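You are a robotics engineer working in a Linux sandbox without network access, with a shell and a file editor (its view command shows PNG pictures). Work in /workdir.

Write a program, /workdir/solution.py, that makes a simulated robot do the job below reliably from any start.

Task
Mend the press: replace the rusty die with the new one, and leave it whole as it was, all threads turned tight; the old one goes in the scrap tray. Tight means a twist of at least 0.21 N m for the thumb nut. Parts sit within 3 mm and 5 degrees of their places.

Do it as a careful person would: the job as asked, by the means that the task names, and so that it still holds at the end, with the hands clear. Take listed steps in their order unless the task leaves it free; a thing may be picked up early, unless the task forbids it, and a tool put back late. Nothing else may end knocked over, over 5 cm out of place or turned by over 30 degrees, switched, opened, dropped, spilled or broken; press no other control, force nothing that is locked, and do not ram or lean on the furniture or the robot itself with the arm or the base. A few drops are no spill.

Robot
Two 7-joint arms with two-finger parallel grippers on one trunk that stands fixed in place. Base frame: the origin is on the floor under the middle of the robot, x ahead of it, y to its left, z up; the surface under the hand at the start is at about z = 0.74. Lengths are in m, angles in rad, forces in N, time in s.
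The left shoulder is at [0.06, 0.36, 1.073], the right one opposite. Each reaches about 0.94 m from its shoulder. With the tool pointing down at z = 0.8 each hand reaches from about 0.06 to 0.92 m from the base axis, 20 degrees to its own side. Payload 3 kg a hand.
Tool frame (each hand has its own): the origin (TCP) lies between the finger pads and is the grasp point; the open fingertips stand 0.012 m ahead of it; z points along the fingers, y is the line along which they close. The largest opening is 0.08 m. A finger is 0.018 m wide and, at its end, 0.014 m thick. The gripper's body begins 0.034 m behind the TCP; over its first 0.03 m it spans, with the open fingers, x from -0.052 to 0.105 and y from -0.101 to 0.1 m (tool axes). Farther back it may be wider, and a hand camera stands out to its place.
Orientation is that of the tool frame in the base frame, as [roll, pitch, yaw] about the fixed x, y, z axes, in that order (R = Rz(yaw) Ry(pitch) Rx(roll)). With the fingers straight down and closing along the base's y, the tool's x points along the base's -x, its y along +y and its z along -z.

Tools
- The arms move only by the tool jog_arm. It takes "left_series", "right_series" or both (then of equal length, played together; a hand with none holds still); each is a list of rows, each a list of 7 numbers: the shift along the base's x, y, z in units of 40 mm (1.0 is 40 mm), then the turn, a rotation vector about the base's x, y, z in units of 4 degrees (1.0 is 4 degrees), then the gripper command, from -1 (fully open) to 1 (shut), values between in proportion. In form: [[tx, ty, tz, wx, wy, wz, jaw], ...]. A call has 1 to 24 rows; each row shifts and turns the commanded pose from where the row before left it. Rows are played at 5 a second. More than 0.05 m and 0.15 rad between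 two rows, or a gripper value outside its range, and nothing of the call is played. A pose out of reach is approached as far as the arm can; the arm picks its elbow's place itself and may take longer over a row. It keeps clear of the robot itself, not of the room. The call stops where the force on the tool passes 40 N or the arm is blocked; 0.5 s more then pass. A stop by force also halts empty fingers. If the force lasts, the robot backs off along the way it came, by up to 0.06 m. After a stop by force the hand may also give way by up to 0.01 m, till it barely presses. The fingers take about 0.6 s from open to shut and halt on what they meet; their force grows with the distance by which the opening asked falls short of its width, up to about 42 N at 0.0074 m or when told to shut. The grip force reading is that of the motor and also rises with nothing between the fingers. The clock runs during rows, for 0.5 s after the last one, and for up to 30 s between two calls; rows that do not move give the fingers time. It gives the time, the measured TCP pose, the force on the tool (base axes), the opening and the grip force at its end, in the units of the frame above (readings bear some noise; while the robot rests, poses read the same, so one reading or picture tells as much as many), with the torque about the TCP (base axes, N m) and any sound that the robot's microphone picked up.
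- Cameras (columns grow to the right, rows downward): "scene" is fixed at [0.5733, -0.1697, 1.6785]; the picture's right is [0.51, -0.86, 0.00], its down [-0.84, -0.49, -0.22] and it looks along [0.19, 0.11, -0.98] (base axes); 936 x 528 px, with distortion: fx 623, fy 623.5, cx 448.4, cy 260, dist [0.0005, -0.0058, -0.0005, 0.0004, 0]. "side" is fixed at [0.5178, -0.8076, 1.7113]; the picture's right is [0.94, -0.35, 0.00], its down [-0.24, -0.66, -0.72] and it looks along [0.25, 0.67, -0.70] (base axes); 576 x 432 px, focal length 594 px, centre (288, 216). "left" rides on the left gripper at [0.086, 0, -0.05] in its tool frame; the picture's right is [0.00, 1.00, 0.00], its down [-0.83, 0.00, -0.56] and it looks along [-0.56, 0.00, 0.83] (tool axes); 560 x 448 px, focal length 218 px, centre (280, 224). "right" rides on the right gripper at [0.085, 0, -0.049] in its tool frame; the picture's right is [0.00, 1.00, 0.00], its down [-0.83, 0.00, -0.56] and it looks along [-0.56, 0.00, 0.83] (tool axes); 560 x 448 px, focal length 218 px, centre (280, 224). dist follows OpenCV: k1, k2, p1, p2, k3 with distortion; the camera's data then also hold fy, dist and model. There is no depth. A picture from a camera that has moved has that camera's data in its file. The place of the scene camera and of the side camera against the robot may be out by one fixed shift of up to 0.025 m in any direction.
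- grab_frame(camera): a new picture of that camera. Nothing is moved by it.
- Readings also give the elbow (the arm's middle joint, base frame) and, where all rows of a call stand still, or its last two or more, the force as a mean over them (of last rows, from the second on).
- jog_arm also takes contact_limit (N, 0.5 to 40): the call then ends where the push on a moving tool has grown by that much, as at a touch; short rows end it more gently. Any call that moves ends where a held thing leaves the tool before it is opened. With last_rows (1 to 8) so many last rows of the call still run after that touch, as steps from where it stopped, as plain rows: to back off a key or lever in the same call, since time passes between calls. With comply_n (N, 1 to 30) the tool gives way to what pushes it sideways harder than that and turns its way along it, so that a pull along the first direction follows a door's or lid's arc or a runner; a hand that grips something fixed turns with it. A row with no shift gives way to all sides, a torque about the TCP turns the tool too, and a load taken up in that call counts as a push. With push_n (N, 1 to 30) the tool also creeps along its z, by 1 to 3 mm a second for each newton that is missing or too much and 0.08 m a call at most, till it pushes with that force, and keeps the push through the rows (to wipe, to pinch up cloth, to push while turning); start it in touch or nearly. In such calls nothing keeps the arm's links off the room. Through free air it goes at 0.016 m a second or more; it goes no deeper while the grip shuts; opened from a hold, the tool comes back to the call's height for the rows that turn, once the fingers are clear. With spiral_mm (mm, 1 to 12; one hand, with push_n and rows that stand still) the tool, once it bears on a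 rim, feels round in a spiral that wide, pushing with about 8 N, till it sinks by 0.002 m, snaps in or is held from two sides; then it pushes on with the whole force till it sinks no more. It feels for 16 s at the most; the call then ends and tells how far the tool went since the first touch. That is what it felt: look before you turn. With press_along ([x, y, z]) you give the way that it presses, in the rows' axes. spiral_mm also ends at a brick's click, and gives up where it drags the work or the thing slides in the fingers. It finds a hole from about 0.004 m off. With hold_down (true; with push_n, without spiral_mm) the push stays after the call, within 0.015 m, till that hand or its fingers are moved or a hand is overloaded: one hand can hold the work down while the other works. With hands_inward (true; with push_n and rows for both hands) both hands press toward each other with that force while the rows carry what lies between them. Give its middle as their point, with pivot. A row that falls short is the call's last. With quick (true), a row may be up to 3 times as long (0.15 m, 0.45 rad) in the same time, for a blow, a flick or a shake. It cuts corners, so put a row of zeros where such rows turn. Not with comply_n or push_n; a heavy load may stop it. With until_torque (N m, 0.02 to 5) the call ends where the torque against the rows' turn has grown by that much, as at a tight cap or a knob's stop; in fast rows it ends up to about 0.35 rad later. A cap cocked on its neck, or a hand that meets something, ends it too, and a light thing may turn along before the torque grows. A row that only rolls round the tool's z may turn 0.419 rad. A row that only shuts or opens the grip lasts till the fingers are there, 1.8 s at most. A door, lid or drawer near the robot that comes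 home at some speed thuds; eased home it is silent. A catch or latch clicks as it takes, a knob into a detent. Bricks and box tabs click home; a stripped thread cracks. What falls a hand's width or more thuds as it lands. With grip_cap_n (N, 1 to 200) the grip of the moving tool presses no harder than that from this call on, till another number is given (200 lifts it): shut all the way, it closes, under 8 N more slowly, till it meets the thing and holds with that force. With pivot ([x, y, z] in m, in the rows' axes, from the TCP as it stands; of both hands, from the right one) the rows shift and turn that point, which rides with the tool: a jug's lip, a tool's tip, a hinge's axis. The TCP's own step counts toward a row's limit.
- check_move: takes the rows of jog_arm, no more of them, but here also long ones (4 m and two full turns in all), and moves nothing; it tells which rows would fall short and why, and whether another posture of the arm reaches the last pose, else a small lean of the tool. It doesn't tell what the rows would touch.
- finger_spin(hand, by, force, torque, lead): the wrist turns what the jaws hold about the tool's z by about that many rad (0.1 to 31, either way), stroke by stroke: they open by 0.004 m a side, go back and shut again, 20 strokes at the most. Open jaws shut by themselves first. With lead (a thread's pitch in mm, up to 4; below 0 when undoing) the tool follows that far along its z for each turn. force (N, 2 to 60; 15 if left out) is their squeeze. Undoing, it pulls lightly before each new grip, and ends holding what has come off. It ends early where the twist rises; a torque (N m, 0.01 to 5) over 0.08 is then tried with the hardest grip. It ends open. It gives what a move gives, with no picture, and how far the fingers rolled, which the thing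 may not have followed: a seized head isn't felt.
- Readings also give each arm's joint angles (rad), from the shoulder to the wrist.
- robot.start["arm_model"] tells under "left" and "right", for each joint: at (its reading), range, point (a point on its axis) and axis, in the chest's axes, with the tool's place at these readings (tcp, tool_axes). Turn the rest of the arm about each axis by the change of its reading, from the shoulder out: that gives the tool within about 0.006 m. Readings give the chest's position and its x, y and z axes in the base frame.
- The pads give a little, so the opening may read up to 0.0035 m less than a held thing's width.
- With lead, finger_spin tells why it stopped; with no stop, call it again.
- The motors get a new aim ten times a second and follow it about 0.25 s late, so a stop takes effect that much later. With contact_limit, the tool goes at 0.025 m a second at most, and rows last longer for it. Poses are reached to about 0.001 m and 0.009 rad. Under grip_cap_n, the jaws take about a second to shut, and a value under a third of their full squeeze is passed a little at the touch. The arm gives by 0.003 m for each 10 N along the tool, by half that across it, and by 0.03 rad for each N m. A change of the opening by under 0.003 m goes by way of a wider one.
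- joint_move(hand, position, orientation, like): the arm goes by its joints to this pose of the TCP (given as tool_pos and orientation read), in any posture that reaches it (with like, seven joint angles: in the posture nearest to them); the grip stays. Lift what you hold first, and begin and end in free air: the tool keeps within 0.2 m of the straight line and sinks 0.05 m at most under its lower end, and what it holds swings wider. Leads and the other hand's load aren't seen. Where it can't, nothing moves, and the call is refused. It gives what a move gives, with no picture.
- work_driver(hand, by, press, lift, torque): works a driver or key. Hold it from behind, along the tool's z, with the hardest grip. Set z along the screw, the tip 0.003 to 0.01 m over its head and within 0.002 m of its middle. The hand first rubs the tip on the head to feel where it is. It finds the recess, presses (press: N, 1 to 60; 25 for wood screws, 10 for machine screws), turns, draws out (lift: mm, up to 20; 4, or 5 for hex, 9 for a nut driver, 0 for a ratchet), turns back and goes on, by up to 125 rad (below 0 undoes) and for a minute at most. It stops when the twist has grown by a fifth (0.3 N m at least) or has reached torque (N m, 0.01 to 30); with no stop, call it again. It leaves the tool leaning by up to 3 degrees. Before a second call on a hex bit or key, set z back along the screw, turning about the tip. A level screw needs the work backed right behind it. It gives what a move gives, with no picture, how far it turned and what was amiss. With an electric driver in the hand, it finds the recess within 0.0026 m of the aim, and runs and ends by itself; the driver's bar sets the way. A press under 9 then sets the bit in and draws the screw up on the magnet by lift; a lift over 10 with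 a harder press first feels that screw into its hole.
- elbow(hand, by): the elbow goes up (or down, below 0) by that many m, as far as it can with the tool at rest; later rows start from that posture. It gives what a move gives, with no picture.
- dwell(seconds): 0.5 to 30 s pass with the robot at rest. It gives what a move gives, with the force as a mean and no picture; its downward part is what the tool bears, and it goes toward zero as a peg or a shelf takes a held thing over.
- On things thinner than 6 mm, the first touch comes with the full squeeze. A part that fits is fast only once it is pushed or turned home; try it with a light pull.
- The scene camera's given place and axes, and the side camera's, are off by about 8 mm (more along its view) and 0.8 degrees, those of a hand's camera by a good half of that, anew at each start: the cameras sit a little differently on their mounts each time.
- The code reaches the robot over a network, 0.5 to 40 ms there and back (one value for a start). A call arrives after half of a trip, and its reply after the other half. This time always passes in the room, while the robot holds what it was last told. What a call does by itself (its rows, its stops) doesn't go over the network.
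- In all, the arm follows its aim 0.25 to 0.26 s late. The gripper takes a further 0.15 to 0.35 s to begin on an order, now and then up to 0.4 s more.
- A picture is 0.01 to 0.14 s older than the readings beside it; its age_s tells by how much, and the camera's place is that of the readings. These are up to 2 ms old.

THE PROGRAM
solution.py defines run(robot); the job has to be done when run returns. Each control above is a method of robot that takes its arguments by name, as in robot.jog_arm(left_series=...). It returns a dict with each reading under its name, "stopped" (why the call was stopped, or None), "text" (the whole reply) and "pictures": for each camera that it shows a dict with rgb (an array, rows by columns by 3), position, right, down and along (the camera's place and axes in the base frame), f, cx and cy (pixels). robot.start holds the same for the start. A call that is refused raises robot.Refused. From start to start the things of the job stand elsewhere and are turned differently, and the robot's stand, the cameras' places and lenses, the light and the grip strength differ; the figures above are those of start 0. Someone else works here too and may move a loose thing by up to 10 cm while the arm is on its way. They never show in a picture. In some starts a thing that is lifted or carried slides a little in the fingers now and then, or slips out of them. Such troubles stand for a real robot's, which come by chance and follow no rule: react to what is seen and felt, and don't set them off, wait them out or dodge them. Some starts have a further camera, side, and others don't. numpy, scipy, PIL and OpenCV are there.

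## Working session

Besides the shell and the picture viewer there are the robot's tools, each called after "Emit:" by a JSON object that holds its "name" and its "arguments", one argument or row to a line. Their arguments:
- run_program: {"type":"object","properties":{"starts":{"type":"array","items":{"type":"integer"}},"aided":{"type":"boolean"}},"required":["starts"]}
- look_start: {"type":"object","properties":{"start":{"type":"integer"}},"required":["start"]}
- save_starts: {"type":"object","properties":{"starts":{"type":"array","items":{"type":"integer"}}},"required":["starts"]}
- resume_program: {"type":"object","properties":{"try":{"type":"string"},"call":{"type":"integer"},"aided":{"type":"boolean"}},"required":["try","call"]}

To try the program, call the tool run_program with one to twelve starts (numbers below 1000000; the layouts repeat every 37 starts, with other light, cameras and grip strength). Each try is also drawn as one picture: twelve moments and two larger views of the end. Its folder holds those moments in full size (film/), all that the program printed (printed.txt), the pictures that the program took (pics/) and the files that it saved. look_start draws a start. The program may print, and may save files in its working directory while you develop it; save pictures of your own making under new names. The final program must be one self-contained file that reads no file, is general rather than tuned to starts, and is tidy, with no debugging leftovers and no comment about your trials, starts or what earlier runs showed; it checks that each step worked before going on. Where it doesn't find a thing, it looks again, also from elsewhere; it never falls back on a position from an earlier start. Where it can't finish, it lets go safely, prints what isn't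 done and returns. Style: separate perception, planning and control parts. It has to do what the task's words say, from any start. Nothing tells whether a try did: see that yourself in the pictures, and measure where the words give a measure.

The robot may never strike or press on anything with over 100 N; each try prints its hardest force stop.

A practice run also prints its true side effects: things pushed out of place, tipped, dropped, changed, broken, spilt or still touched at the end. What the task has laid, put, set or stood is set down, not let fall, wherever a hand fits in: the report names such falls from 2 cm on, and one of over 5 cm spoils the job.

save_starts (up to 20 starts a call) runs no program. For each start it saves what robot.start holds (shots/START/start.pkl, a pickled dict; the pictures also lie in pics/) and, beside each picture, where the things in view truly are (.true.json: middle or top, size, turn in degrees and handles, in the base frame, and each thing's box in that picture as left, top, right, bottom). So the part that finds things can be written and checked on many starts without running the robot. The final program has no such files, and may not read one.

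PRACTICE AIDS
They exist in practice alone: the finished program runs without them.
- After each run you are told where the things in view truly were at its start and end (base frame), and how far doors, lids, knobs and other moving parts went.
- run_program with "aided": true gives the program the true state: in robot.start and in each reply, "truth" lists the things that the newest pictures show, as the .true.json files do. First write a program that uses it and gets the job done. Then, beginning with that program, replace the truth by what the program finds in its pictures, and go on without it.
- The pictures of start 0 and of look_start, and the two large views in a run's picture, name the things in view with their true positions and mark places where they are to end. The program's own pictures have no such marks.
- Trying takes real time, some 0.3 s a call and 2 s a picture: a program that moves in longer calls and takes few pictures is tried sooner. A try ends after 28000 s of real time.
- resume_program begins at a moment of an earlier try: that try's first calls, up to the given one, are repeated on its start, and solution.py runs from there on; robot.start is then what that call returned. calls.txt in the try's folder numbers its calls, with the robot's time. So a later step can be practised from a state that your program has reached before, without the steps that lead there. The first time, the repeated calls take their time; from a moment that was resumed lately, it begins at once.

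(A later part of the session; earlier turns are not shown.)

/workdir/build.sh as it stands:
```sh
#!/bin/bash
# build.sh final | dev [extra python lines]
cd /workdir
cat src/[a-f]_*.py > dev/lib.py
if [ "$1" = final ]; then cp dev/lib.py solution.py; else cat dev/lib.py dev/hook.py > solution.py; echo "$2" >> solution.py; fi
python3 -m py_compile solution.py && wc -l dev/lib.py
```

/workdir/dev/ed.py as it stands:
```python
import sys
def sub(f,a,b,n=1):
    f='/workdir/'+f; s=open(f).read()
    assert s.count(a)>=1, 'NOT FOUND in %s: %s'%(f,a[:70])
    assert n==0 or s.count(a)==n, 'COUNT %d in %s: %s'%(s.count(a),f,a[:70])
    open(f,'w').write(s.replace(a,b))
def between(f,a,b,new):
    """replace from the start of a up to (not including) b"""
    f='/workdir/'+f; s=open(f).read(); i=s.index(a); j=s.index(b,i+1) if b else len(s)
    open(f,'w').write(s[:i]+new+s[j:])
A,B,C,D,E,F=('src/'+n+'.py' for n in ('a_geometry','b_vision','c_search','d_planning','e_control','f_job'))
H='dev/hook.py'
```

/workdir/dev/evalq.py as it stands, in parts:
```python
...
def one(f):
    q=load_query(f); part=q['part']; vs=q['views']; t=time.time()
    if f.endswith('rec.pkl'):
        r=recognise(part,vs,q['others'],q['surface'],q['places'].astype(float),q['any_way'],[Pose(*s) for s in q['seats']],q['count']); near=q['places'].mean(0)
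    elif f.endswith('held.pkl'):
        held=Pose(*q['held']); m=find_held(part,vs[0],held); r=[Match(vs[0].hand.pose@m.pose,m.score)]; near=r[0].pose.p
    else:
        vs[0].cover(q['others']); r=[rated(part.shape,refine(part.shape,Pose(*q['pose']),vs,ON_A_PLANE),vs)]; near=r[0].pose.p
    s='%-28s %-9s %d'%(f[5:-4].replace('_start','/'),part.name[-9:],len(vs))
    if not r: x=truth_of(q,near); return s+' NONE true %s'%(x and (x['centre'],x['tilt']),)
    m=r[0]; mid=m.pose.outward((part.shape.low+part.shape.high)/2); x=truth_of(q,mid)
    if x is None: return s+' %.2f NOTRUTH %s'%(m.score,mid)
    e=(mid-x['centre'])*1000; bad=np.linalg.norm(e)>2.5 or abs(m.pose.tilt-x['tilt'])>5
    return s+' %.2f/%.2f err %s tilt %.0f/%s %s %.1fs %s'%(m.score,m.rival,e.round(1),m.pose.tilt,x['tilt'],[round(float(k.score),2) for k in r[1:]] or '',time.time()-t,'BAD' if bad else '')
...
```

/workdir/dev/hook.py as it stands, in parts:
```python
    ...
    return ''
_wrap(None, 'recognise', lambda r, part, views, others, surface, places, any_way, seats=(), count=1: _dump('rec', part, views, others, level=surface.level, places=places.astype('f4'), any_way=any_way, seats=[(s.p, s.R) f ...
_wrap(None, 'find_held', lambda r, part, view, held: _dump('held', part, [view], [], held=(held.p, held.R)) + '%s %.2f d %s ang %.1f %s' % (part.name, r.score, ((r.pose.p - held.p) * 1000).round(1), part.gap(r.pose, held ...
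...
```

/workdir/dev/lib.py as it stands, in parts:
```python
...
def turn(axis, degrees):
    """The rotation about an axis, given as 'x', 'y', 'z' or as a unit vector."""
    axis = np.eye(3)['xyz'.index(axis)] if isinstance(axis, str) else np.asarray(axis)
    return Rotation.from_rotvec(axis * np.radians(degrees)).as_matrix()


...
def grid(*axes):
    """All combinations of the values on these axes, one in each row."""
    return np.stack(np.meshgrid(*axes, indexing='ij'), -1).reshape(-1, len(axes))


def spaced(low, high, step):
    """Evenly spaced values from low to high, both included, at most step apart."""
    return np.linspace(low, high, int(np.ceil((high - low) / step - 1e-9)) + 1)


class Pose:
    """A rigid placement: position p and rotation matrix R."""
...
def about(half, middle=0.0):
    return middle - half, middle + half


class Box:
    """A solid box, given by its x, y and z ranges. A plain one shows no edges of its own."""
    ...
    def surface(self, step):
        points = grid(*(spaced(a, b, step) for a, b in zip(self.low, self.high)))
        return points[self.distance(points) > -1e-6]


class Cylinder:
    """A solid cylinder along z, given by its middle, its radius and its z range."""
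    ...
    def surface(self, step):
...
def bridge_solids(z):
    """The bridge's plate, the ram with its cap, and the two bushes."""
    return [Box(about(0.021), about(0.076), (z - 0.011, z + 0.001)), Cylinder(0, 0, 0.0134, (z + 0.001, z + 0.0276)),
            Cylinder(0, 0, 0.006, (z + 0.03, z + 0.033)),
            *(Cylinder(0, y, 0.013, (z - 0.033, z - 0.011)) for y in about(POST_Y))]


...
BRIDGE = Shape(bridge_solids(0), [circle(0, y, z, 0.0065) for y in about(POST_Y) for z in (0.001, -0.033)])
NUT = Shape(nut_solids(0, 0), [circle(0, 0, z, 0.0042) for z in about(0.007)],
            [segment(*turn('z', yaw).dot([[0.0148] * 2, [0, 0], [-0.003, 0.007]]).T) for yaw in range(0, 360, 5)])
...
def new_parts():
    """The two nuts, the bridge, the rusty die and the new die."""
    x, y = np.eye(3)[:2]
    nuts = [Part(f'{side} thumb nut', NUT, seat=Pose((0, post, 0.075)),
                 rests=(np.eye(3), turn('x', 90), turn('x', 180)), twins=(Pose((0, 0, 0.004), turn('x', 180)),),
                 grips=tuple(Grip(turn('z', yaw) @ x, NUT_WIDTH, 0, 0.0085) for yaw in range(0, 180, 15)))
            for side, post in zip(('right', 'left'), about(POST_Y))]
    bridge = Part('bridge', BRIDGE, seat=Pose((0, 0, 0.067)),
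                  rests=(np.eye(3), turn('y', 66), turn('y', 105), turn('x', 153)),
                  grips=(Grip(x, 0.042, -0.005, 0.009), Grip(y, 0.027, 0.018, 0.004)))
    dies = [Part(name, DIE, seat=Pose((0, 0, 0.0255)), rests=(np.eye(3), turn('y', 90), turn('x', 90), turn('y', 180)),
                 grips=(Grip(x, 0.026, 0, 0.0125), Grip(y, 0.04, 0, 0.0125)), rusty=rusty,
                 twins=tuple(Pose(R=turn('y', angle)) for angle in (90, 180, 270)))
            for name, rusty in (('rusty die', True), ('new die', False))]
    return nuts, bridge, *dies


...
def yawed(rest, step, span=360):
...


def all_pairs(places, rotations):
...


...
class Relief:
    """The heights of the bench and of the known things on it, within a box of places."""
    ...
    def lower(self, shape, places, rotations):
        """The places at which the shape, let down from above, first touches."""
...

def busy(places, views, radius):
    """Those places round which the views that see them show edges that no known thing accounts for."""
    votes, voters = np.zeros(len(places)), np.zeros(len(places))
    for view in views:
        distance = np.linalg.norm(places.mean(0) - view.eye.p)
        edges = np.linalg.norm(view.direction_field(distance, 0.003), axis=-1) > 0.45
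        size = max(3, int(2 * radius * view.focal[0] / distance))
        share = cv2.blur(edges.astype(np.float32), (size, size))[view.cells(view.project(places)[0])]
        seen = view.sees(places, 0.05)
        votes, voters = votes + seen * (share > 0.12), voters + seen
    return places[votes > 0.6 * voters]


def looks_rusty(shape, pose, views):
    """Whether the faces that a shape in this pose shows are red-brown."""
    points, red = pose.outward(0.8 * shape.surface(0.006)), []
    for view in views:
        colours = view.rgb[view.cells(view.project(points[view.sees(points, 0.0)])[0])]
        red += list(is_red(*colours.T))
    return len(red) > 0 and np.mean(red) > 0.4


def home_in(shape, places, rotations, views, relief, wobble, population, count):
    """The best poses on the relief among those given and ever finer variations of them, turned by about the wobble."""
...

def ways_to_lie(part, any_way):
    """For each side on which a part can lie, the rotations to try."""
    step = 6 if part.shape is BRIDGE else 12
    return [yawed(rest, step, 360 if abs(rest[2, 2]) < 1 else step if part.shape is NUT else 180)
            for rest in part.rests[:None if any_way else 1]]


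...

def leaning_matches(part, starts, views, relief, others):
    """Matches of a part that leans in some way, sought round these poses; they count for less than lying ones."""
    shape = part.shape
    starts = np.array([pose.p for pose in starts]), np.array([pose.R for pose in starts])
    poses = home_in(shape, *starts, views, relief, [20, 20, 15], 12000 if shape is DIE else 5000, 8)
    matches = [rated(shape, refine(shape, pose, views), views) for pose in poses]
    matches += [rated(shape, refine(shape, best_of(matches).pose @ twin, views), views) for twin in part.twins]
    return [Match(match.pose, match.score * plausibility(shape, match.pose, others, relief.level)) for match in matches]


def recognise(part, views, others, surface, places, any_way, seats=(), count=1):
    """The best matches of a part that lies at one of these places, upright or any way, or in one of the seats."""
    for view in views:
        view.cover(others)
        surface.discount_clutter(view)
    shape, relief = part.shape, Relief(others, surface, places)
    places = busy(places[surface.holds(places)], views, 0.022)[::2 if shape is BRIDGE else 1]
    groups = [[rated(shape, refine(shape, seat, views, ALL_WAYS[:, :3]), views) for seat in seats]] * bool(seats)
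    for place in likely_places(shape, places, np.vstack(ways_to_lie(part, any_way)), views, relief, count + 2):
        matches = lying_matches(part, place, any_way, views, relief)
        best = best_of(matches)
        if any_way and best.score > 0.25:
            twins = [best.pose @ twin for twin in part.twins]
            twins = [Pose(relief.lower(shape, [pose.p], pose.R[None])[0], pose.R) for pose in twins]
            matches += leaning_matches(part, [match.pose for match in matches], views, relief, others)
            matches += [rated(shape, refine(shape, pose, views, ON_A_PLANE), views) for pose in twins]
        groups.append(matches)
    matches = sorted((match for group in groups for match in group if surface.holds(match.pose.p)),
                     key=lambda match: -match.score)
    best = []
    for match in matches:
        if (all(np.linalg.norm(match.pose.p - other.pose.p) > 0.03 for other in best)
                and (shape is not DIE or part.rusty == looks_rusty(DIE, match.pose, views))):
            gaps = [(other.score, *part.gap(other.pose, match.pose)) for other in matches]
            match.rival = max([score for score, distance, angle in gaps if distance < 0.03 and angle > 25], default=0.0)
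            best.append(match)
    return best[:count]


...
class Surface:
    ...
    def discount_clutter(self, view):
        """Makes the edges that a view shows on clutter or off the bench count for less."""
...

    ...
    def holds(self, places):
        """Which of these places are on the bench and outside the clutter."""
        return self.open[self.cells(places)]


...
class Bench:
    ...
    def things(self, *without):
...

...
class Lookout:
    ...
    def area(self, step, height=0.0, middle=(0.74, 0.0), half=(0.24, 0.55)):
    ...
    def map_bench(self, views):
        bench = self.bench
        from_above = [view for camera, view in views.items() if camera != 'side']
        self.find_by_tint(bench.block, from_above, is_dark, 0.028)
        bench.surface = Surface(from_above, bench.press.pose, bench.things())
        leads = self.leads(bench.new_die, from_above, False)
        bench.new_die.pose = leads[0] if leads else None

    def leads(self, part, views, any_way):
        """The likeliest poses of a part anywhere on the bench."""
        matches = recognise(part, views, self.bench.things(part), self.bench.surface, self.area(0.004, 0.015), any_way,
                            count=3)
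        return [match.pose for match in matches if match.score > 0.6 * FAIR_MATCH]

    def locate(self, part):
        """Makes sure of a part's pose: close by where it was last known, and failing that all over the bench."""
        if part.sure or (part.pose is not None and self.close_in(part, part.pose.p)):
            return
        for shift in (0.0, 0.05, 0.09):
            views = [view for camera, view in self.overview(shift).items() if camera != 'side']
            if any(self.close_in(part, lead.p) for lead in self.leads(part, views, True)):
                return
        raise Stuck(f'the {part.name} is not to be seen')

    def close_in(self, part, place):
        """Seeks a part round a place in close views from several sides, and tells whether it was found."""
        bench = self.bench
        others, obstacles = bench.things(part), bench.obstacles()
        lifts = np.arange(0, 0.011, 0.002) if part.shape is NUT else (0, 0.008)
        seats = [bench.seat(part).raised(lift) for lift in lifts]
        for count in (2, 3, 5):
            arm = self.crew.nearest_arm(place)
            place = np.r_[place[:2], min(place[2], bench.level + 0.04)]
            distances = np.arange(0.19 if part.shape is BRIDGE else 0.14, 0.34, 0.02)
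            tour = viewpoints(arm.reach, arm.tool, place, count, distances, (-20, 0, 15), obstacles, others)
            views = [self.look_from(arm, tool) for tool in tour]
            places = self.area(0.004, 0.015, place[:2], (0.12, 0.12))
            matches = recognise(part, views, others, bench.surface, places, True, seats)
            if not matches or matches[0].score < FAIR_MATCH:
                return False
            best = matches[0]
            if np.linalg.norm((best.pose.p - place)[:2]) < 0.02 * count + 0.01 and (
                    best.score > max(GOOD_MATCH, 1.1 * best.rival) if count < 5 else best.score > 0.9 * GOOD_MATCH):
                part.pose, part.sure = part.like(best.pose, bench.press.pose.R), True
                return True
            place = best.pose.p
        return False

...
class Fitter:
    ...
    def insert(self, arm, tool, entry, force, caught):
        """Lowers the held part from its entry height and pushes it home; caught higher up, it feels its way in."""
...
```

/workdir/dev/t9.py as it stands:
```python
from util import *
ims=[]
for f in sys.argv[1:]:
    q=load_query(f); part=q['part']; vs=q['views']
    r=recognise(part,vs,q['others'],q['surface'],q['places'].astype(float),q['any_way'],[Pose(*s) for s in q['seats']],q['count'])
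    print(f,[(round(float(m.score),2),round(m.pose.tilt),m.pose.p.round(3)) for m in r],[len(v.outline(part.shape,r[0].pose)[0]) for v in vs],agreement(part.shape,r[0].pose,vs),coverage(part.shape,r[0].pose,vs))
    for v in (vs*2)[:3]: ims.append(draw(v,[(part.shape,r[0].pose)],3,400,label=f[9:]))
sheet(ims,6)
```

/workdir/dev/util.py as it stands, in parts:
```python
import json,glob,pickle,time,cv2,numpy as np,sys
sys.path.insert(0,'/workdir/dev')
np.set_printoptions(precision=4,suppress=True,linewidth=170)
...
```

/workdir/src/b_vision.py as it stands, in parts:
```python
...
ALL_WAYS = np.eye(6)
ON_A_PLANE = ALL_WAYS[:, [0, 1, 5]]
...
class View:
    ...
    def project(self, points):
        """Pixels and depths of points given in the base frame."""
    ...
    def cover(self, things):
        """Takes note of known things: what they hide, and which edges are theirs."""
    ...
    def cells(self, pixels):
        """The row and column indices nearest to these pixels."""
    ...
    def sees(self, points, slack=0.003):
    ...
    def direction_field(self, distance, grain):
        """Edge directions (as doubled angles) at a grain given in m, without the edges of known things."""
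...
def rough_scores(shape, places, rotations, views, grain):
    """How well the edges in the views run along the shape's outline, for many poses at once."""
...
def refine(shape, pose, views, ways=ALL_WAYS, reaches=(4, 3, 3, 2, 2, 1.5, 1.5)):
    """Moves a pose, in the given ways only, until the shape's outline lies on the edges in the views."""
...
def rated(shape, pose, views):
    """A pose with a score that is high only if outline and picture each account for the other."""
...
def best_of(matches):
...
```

View /workdir/view/g.png

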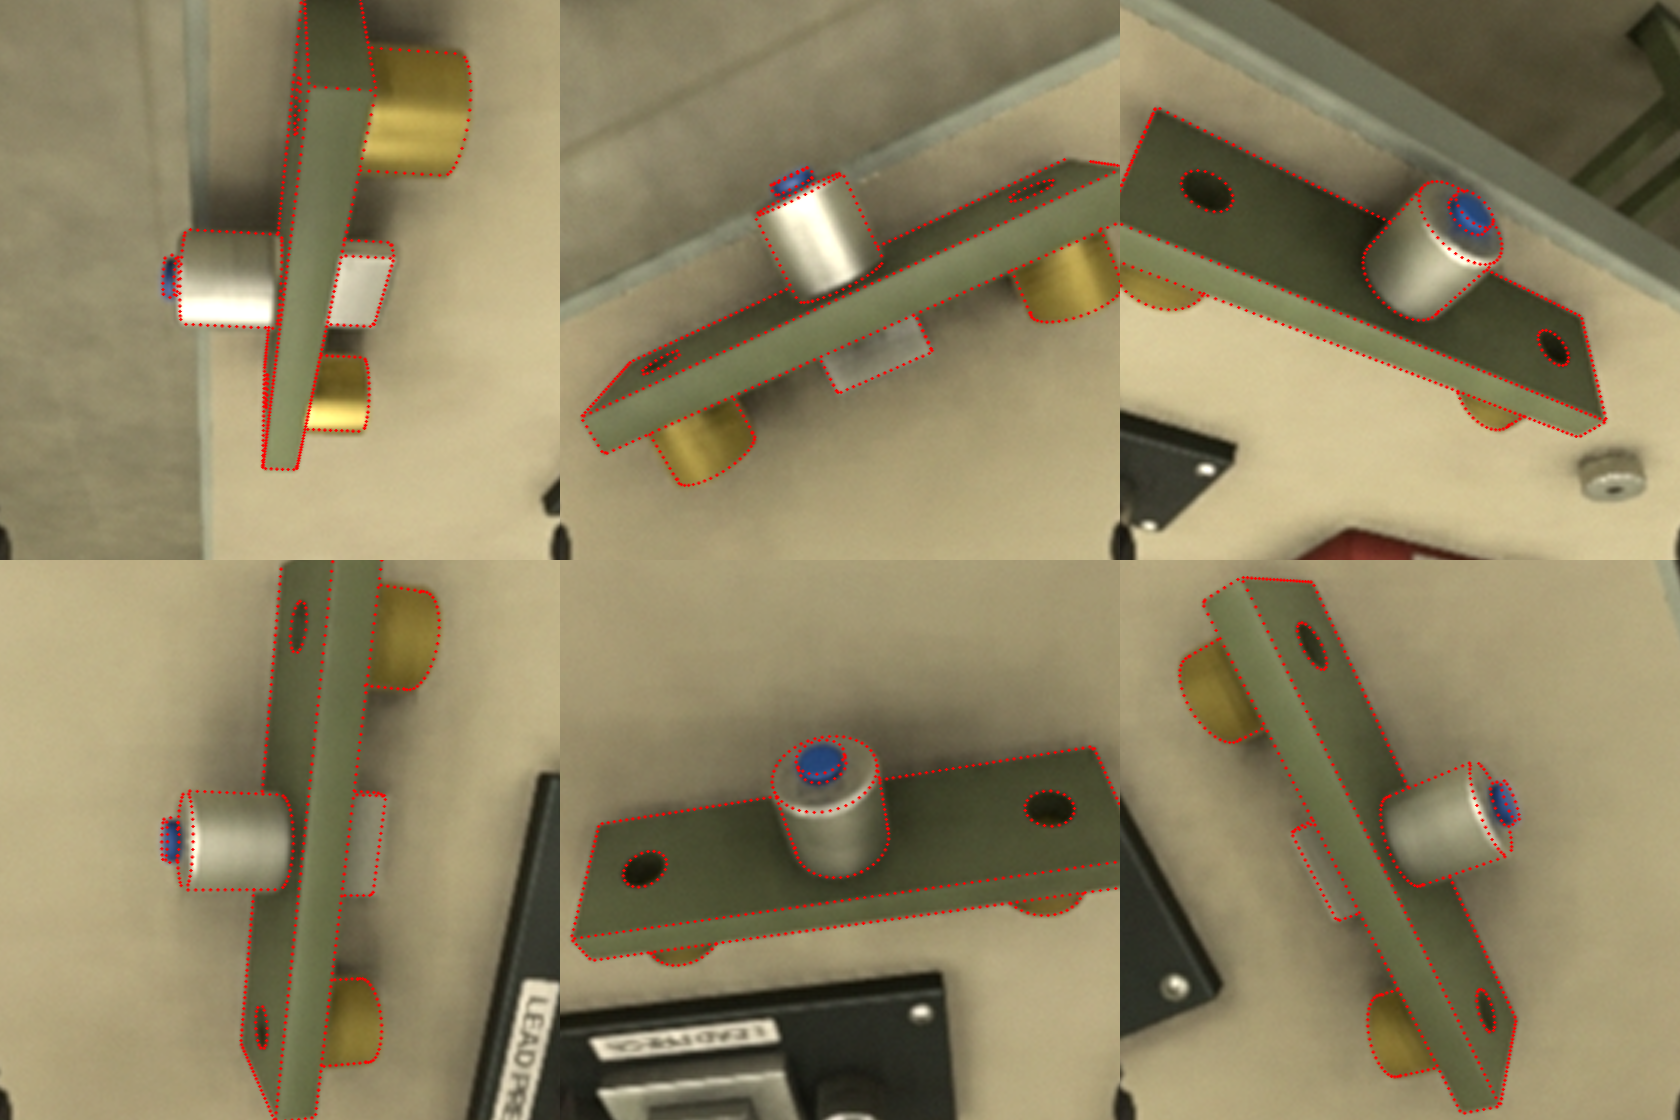

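```bash
cd /workdir && cat > /tmp/e.py <<'EOF'
import sys; sys.path.insert(0,'/workdir/dev')
from ed import *
sub(A,'''"""The bridge's plate, the ram with its cap, and the two bushes."""''','''"""The bridge's plate, the ram with its cap, the punch and the two bushes."""''')
sub(A,"Cylinder(0, 0, 0.006, (z + 0.03, z + 0.033)),\n","Cylinder(0, 0, 0.006, (z + 0.03, z + 0.033)), Box(about(0.0035), about(0.015), (z - 0.029, z - 0.011)),\n")
sub(A,"rests=(np.eye(3), turn('y', 66), turn('y', 105), turn('x', 153))","rests=(*(turn('y', tilt) for tilt in (0, 72, 90, 106)), turn('x', 153))")
between(C,"def busy(","def looks_rusty(",'''def busyness(places, views, radius, on_things):
    """The share of unexplained edges round each place, on the bare bench only or also on the known things."""
    total, voters = np.zeros(len(places)), np.full(len(places), 0.3)
    for view in views:
        distance = np.linalg.norm(places.mean(0) - view.eye.p)
        edges = np.linalg.norm(view.direction_field(distance, 0.003), axis=-1) > 0.45
        edges &= on_things | ~ndimage.binary_dilation(np.isfinite(view.depth), iterations=3)
        size = max(3, int(2 * radius * view.focal[0] / distance))
        share = cv2.blur(edges.astype(np.float32), (size, size))[view.cells(view.project(places)[0])]
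        seen = view.sees(places, 0.05 if on_things else 0.01)
        total, voters = total + seen * np.log(share + 0.02), voters + seen
    return np.exp((total + 0.3 * np.log(0.02)) / voters)


''')
between(C,"def ways_to_lie(","def leaning_matches(",'''def ways_to_lie(part):
    """For each side on which a part can lie, the rotations to try."""
    step = 6 if part.shape is BRIDGE else 12
    return [yawed(rest, step, 360 if abs(rest[2, 2]) < 1 else step if part.shape is NUT else 180) for rest in part.rests]


def peaks(places, scores, count, taken=()):
    """The places taken and so many more with the highest scores, all well apart."""
    picks = list(taken)
    for _ in range(count):
        free = np.all([np.linalg.norm(places - pick, axis=1) > 0.025 for pick in picks] + [scores > 0.05], 0)
        picks += [places[free][scores[free].argmax()]] if free.any() else []
    return picks


def likely_places(part, places, views, relief, count):
    """A few places at which the views show anything new on the bench, and a few with something like the part."""
    picks = peaks(places, busyness(places, views, 0.02, False), count)
    places = places[busyness(places, views, 0.022, True) > 0.1][::3 if part.shape is BRIDGE else 1]
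    if len(places):
        places, rotations = all_pairs(places, np.vstack(ways_to_lie(part)))
        scores = rough_scores(part.shape, relief.lower(part.shape, places, rotations), rotations, views, 0.003)
        picks = peaks(places, scores, count, picks)
    return picks


def lying_matches(part, place, views, relief):
    """Matches of a part that lies on one of its sides close to a place."""
    shape, far = part.shape, 0.028 if part.shape is BRIDGE else 0.012
    places = place + grid(*[spaced(-far, far, 0.004)] * 2, [0])
    poses = [pose for rotations in ways_to_lie(part)
             for pose in home_in(shape, *all_pairs(places, rotations), views, relief, [0, 0, 6], 600, 2)]
    matches = [rated(shape, refine(shape, pose, views, ON_A_PLANE), views) for pose in poses]
    for twin in [best_of(matches).pose @ twin for twin in part.twins]:
        pose = Pose(relief.lower(shape, [twin.p], twin.R[None])[0], twin.R)
        matches.append(rated(shape, refine(shape, pose, views, ON_A_PLANE), views))
    return matches


''')
between(C,"def recognise(","    best = []\n",'''def recognise(part, views, others, surface, places, seats=(), count=1):
    """The best matches of a part that lies or leans at one of these places, or is in one of the seats."""
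    for view in views:
        view.cover(others)
        surface.discount_clutter(view)
    shape, relief = part.shape, Relief(others, surface, places)
    matches = [rated(shape, refine(shape, seat, views, ALL_WAYS[:, :3]), views) for seat in seats]
    groups = [lying_matches(part, place, views, relief)
              for place in likely_places(part, places[surface.holds(places)], views, relief, count + 1)]
    for rank, group in enumerate(groups):
        matches += group
        if rank == 0 or best_of(group).score > 0.7 * best_of(matches).score:
            matches += leaning_matches(part, [match.pose for match in group], views, relief, others)
    matches = sorted((match for match in matches if surface.holds(match.pose.p)), key=lambda match: -match.score)
''')
sub(F,"self.leads(bench.new_die, from_above, False)","self.leads(bench.new_die, from_above)")
sub(F,"def leads(self, part, views, any_way):","def leads(self, part, views):")
sub(F,"self.area(0.004, 0.015), any_way,\n                            count=3)","self.area(0.004, 0.015), count=2)")
sub(F,"self.leads(part, views, True)","self.leads(part, views)")
sub(F,"places, True, seats)","places, seats)")
sub(H,"places, any_way, seats=(), count=1:","places, seats=(), count=1:")
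sub(H," any_way=any_way,","")
sub('dev/t9.py',"q['any_way'],","")
sub('dev/evalq.py',"q['any_way'],","")
sub('dev/evalq.py',"q['count'])","min(q['count'],2))")
sub('dev/evalq.py',"bad=np.linalg.norm(e)>2.5","bad=np.linalg.norm(e)>3.5")
EOF
python3 /tmp/e.py && ./build.sh dev "" && export OMP_NUM_THREADS=1 && time python3 dev/evalq.py runs/020_start{0,5,26,31,35,8}/q*rec.pkl
```

```text
1946 dev/lib.py
020/0/q0027_rec              new die   3 0.60/0.59 err [-0.9 -0.5  0.2] tilt 26/30 [0.34] 16.9s 
020/0/q0194_rec              new die   2 0.55/0.47 err [-0.4 -0.4 -0. ] tilt 30/30  6.3s 
020/0/q0200_rec              new die   3 0.59/0.47 err [-0.9 -0.1 -0.4] tilt 33/30  5.5s 
020/0/q0210_rec              new die   5 0.27/0.25 err [232.2 -26.2  11.2] tilt 63/30  12.6s BAD
020/5/q0027_rec              new die   3 0.60/0.53 err [-0.2  0.7  2. ] tilt 0/0 [0.33] 20.2s 
020/5/q0085_rec              thumb nut 2 0.26/0.26 err [-27.1 -18.7   2.3] tilt 90/53  3.2s BAD
020/5/q0091_rec              thumb nut 3 0.36/0.28 err [ 0.1  1.4 -1.7] tilt 44/53  5.8s BAD
020/5/q0166_rec              bridge    2 0.67/0.23 err [ 1.6 -1.5  1.5] tilt 0/0  20.9s 
020/5/q0199_rec              new die   2 0.54/0.40 err [-0.3  0.2  2. ] tilt 0/0  6.7s 
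020/5/q0224_rec              new die   2 0.55/0.39 err [ 0.5 -0.   2. ] tilt 0/0  7.6s 
020/5/q0266_rec              bridge    2 0.61/0.23 err [ 1.3 -0.2  2.6] tilt 0/0  21.7s 
020/26/q0026_rec             new die   3 0.69/0.52 err [-0.5  0.5 -0.3] tilt 0/0 [0.32] 18.5s 
020/26/q0087_rec             thumb nut 2 0.60/0.54 err [ 0.2  0.6 -1. ] tilt 90/90  3.5s 
020/26/q0093_rec             thumb nut 3 0.56/0.46 err [ 0.6  0.6 -1. ] tilt 90/90  5.6s 
020/26/q0103_rec             thumb nut 5 0.56/0.50 err [ 0.2  0.2 -1. ] tilt 90/90  8.1s 
020/26/q0113_rec             thumb nut 3 0.61/0.59 err [-0.4 -1.  -1. ] tilt 90/90 [0.33] 7.7s 
020/26/q0117_rec             thumb nut 2 0.61/0.50 err [ 0.9  0.5 -1. ] tilt 90/90  3.9s 
020/26/q0123_rec             thumb nut 3 0.57/0.51 err [-0.2 -0.7 -1. ] tilt 90/90  4.5s 
020/26/q0127_rec             thumb nut 2 0.18/0.13 err [-162.5 -402.8   -1. ] tilt 90/90  3.6s BAD
020/26/q0133_rec             thumb nut 3 0.20/0.16 err [  21.8 -414.7    4.5] tilt 103/90  4.4s BAD
020/26/q0143_rec             thumb nut 5 0.16/0.00 err [  -5.7 -121.2    7.7] tilt 0/0  9.5s BAD
020/26/q0152_rec             thumb nut 3 0.64/0.60 err [-0.4 -0.8 -1. ] tilt 90/90 [0.38] 7.3s 
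020/26/q0156_rec             thumb nut 2 0.27/0.24 err [225.1 133.3 -61. ] tilt 90/0  4.1s BAD
020/26/q0162_rec             thumb nut 3 0.27/0.27 err [ 93.9 128.1 -57.5] tilt 85/0  5.5s BAD
020/26/q0270_rec             new die   2 0.28/0.24 err [ 1.7 -3.3  3.8] tilt 11/0  8.4s BAD
020/26/q0277_rec             new die   3 0.45/0.37 err [1.2 1.1 0.7] tilt 2/0  8.4s 
020/26/q0287_rec             new die   3 0.68/0.53 err [ 0.4  0.9 -0.3] tilt 0/0 [0.43] 20.5s 
020/26/q0291_rec             new die   2 0.49/0.40 err [-0.  -0.2 -0.3] tilt 0/0  7.6s 
020/31/q0027_rec             new die   3 0.51/0.41 err [1.1 0.6 0.5] tilt 16/19 [0.37] 19.1s 
020/31/q0092_rec             thumb nut 2 0.56/0.43 err [-1.   0.2  2. ] tilt 0/0  4.2s 
020/31/q0149_rec             thumb nut 2 0.56/0.42 err [-0.4 -0.5  2. ] tilt 0/0  3.7s 
020/31/q0197_rec             new die   2 0.59/0.45 err [-0.6  1.6  2. ] tilt 19/19  4.2s 
020/31/q0203_rec             new die   3 0.58/0.44 err [-0.8  0.7  2. ] tilt 18/19  8.2s 
020/31/q0226_rec             new die   2 0.45/0.41 err [-0.5 -0.2  2.5] tilt 0/0  6.2s 
020/35/q0026_rec             new die   3 0.61/0.51 err [ 1.  -0.7 -0.4] tilt 0/0 [0.3] 15.1s 
020/35/q0157_rec             new die   2 0.61/0.44 err [-0.3  0.5 -0.4] tilt 0/0  6.1s 
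020/35/q0184_rec             new die   2 0.55/0.43 err [ 0.6 -1.  -0.4] tilt 0/0  6.4s 
020/35/q0217_rec             bridge    2 0.46/0.19 err [-0.8  0.3 -0.9] tilt 90/90  17.1s 
020/35/q0223_rec             bridge    3 0.58/0.26 err [-0.2  0.  -0.9] tilt 90/90  26.2s 
020/35/q0230_rec             bridge    2 0.71/0.40 err [-0.1  0.  -0.5] tilt 72/72  20.6s 
020/35/q0236_rec             bridge    3 0.62/0.35 err [-0.2  0.4 -0.5] tilt 72/72  27.6s 
020/8/q0027_rec              new die   3 0.70/0.56 err [-0.5  0.4  1.1] tilt 0/0 [0.33] 18.0s 
020/8/q0195_rec              rusty die 2 0.69/0.52 err [-0.6 -1.   1.1] tilt 0/0  6.8s 
020/8/q0201_rec              rusty die 3 0.63/0.48 err [-0.3 -0.2  1.1] tilt 0/0  9.5s 
020/8/q0216_rec              rusty die 2 0.65/0.50 err [0.1 0.6 1.1] tilt 0/0  7.0s 
020/8/q0237_rec              new die   2 0.64/0.41 err [-0.2 -0.4  1.1] tilt 0/0  7.6s 
real	4m1.959s
user	7m31.839s
sys	0m3.727s
```

```bash
cd /workdir && export OMP_NUM_THREADS=1 && python3 dev/evalq.py runs/020_start{5,6,13,24,31,35,8,22}/q*{held,confirm}.pkl > /tmp/o.txt; for k in held confirm; do for p in nut bridge die; do echo $k $p $(grep $k /tmp/o.txt | grep "$p" | grep -v BAD | grep -o ' 0\.[0-9]*/' | tr -d ' /' | sort | tr '\n' ' '); done; done; grep BAD /tmp/o.txt; ls dev; grep -h find_level runs/020_start*/log.txt | awk '{print $4, $(NF-4)}' | head -0
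```

```text
held nut 0.50 0.50 0.51 0.51 0.53 0.53 0.53 0.54 0.54 0.54 0.54 0.54 0.55 0.55 0.55 0.55 0.55 0.55 0.56 0.56 0.56 0.56 0.56 0.56 0.56 0.57 0.57 0.57 0.57 0.57 0.57 0.57 0.57 0.57 0.58 0.58 0.58 0.58 0.58 0.58 0.58 0.58 0.58 0.59 0.59 0.59 0.59 0.60 0.60 0.61 0.62 0.63
held bridge 0.41 0.49 0.50 0.52 0.53 0.54 0.54 0.56 0.56 0.56 0.56 0.57 0.57 0.58 0.58 0.62
held die 0.44 0.50 0.50 0.51 0.51 0.52 0.52 0.53 0.53 0.54 0.55 0.55 0.56 0.56 0.57 0.57 0.58 0.58 0.58 0.59 0.59 0.59 0.60 0.60 0.60 0.60 0.61 0.61 0.65
confirm nut 0.45 0.47 0.51 0.55 0.55 0.56 0.56 0.56 0.57 0.57 0.58 0.58 0.58 0.58 0.58 0.58 0.58 0.59 0.59 0.59 0.59 0.59 0.59 0.59 0.59 0.59 0.61 0.61 0.61 0.61 0.61 0.61 0.62 0.62 0.62 0.62 0.63 0.63
confirm bridge 0.61 0.64 0.65 0.66 0.67 0.67 0.67 0.68 0.69 0.69 0.70 0.70 0.71 0.72 0.73 0.74 0.75 0.76
confirm die 0.20 0.47 0.48 0.48 0.48 0.48 0.49 0.49 0.51 0.52 0.52 0.54 0.54 0.55 0.56 0.57 0.58 0.59 0.59 0.59 0.60 0.60 0.60 0.60 0.60 0.61 0.61 0.61 0.61 0.61 0.62 0.62 0.63 0.64 0.64 0.65 0.66 0.66 0.67 0.68 0.71
020/24/q0173_confirm         rusty die 1 0.35/0.00 err [-1.3 -0.4  2.4] tilt 5/0  0.1s BAD
020/31/q0214_held            new die   1 0.23/0.00 err [-3.5 -5.6  3.4] tilt 0/14  0.2s BAD
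020/31/q0220_confirm         new die   1 0.28/0.00 err [-0.9 -9.7  2.5] tilt 0/0  0.1s BAD
020/35/q0225_confirm         bridge    1 0.04/0.00 err [-76.6  12.8  -2.9] tilt 90/72  0.2s BAD
base.py
dims.py
e1.py
e10.py
e11.py
e12.py
e13.py
e2.py
e3.py
e4.py
e5.py
e6.py
e7.py
e8.py
e9.py
ed.py
evalq.py
fitdims.py
grid.py
hook.py
lg.sh
lib.py
mont.py
mv.sh
summ.py
t1.py
t10.py
t11.py
t12.py
t13.py
t14.py
t2.py
t3.py
t4.py
t5.py
t6.py
t7.py
t8.py
t9.py
util.py
x_show.py
```

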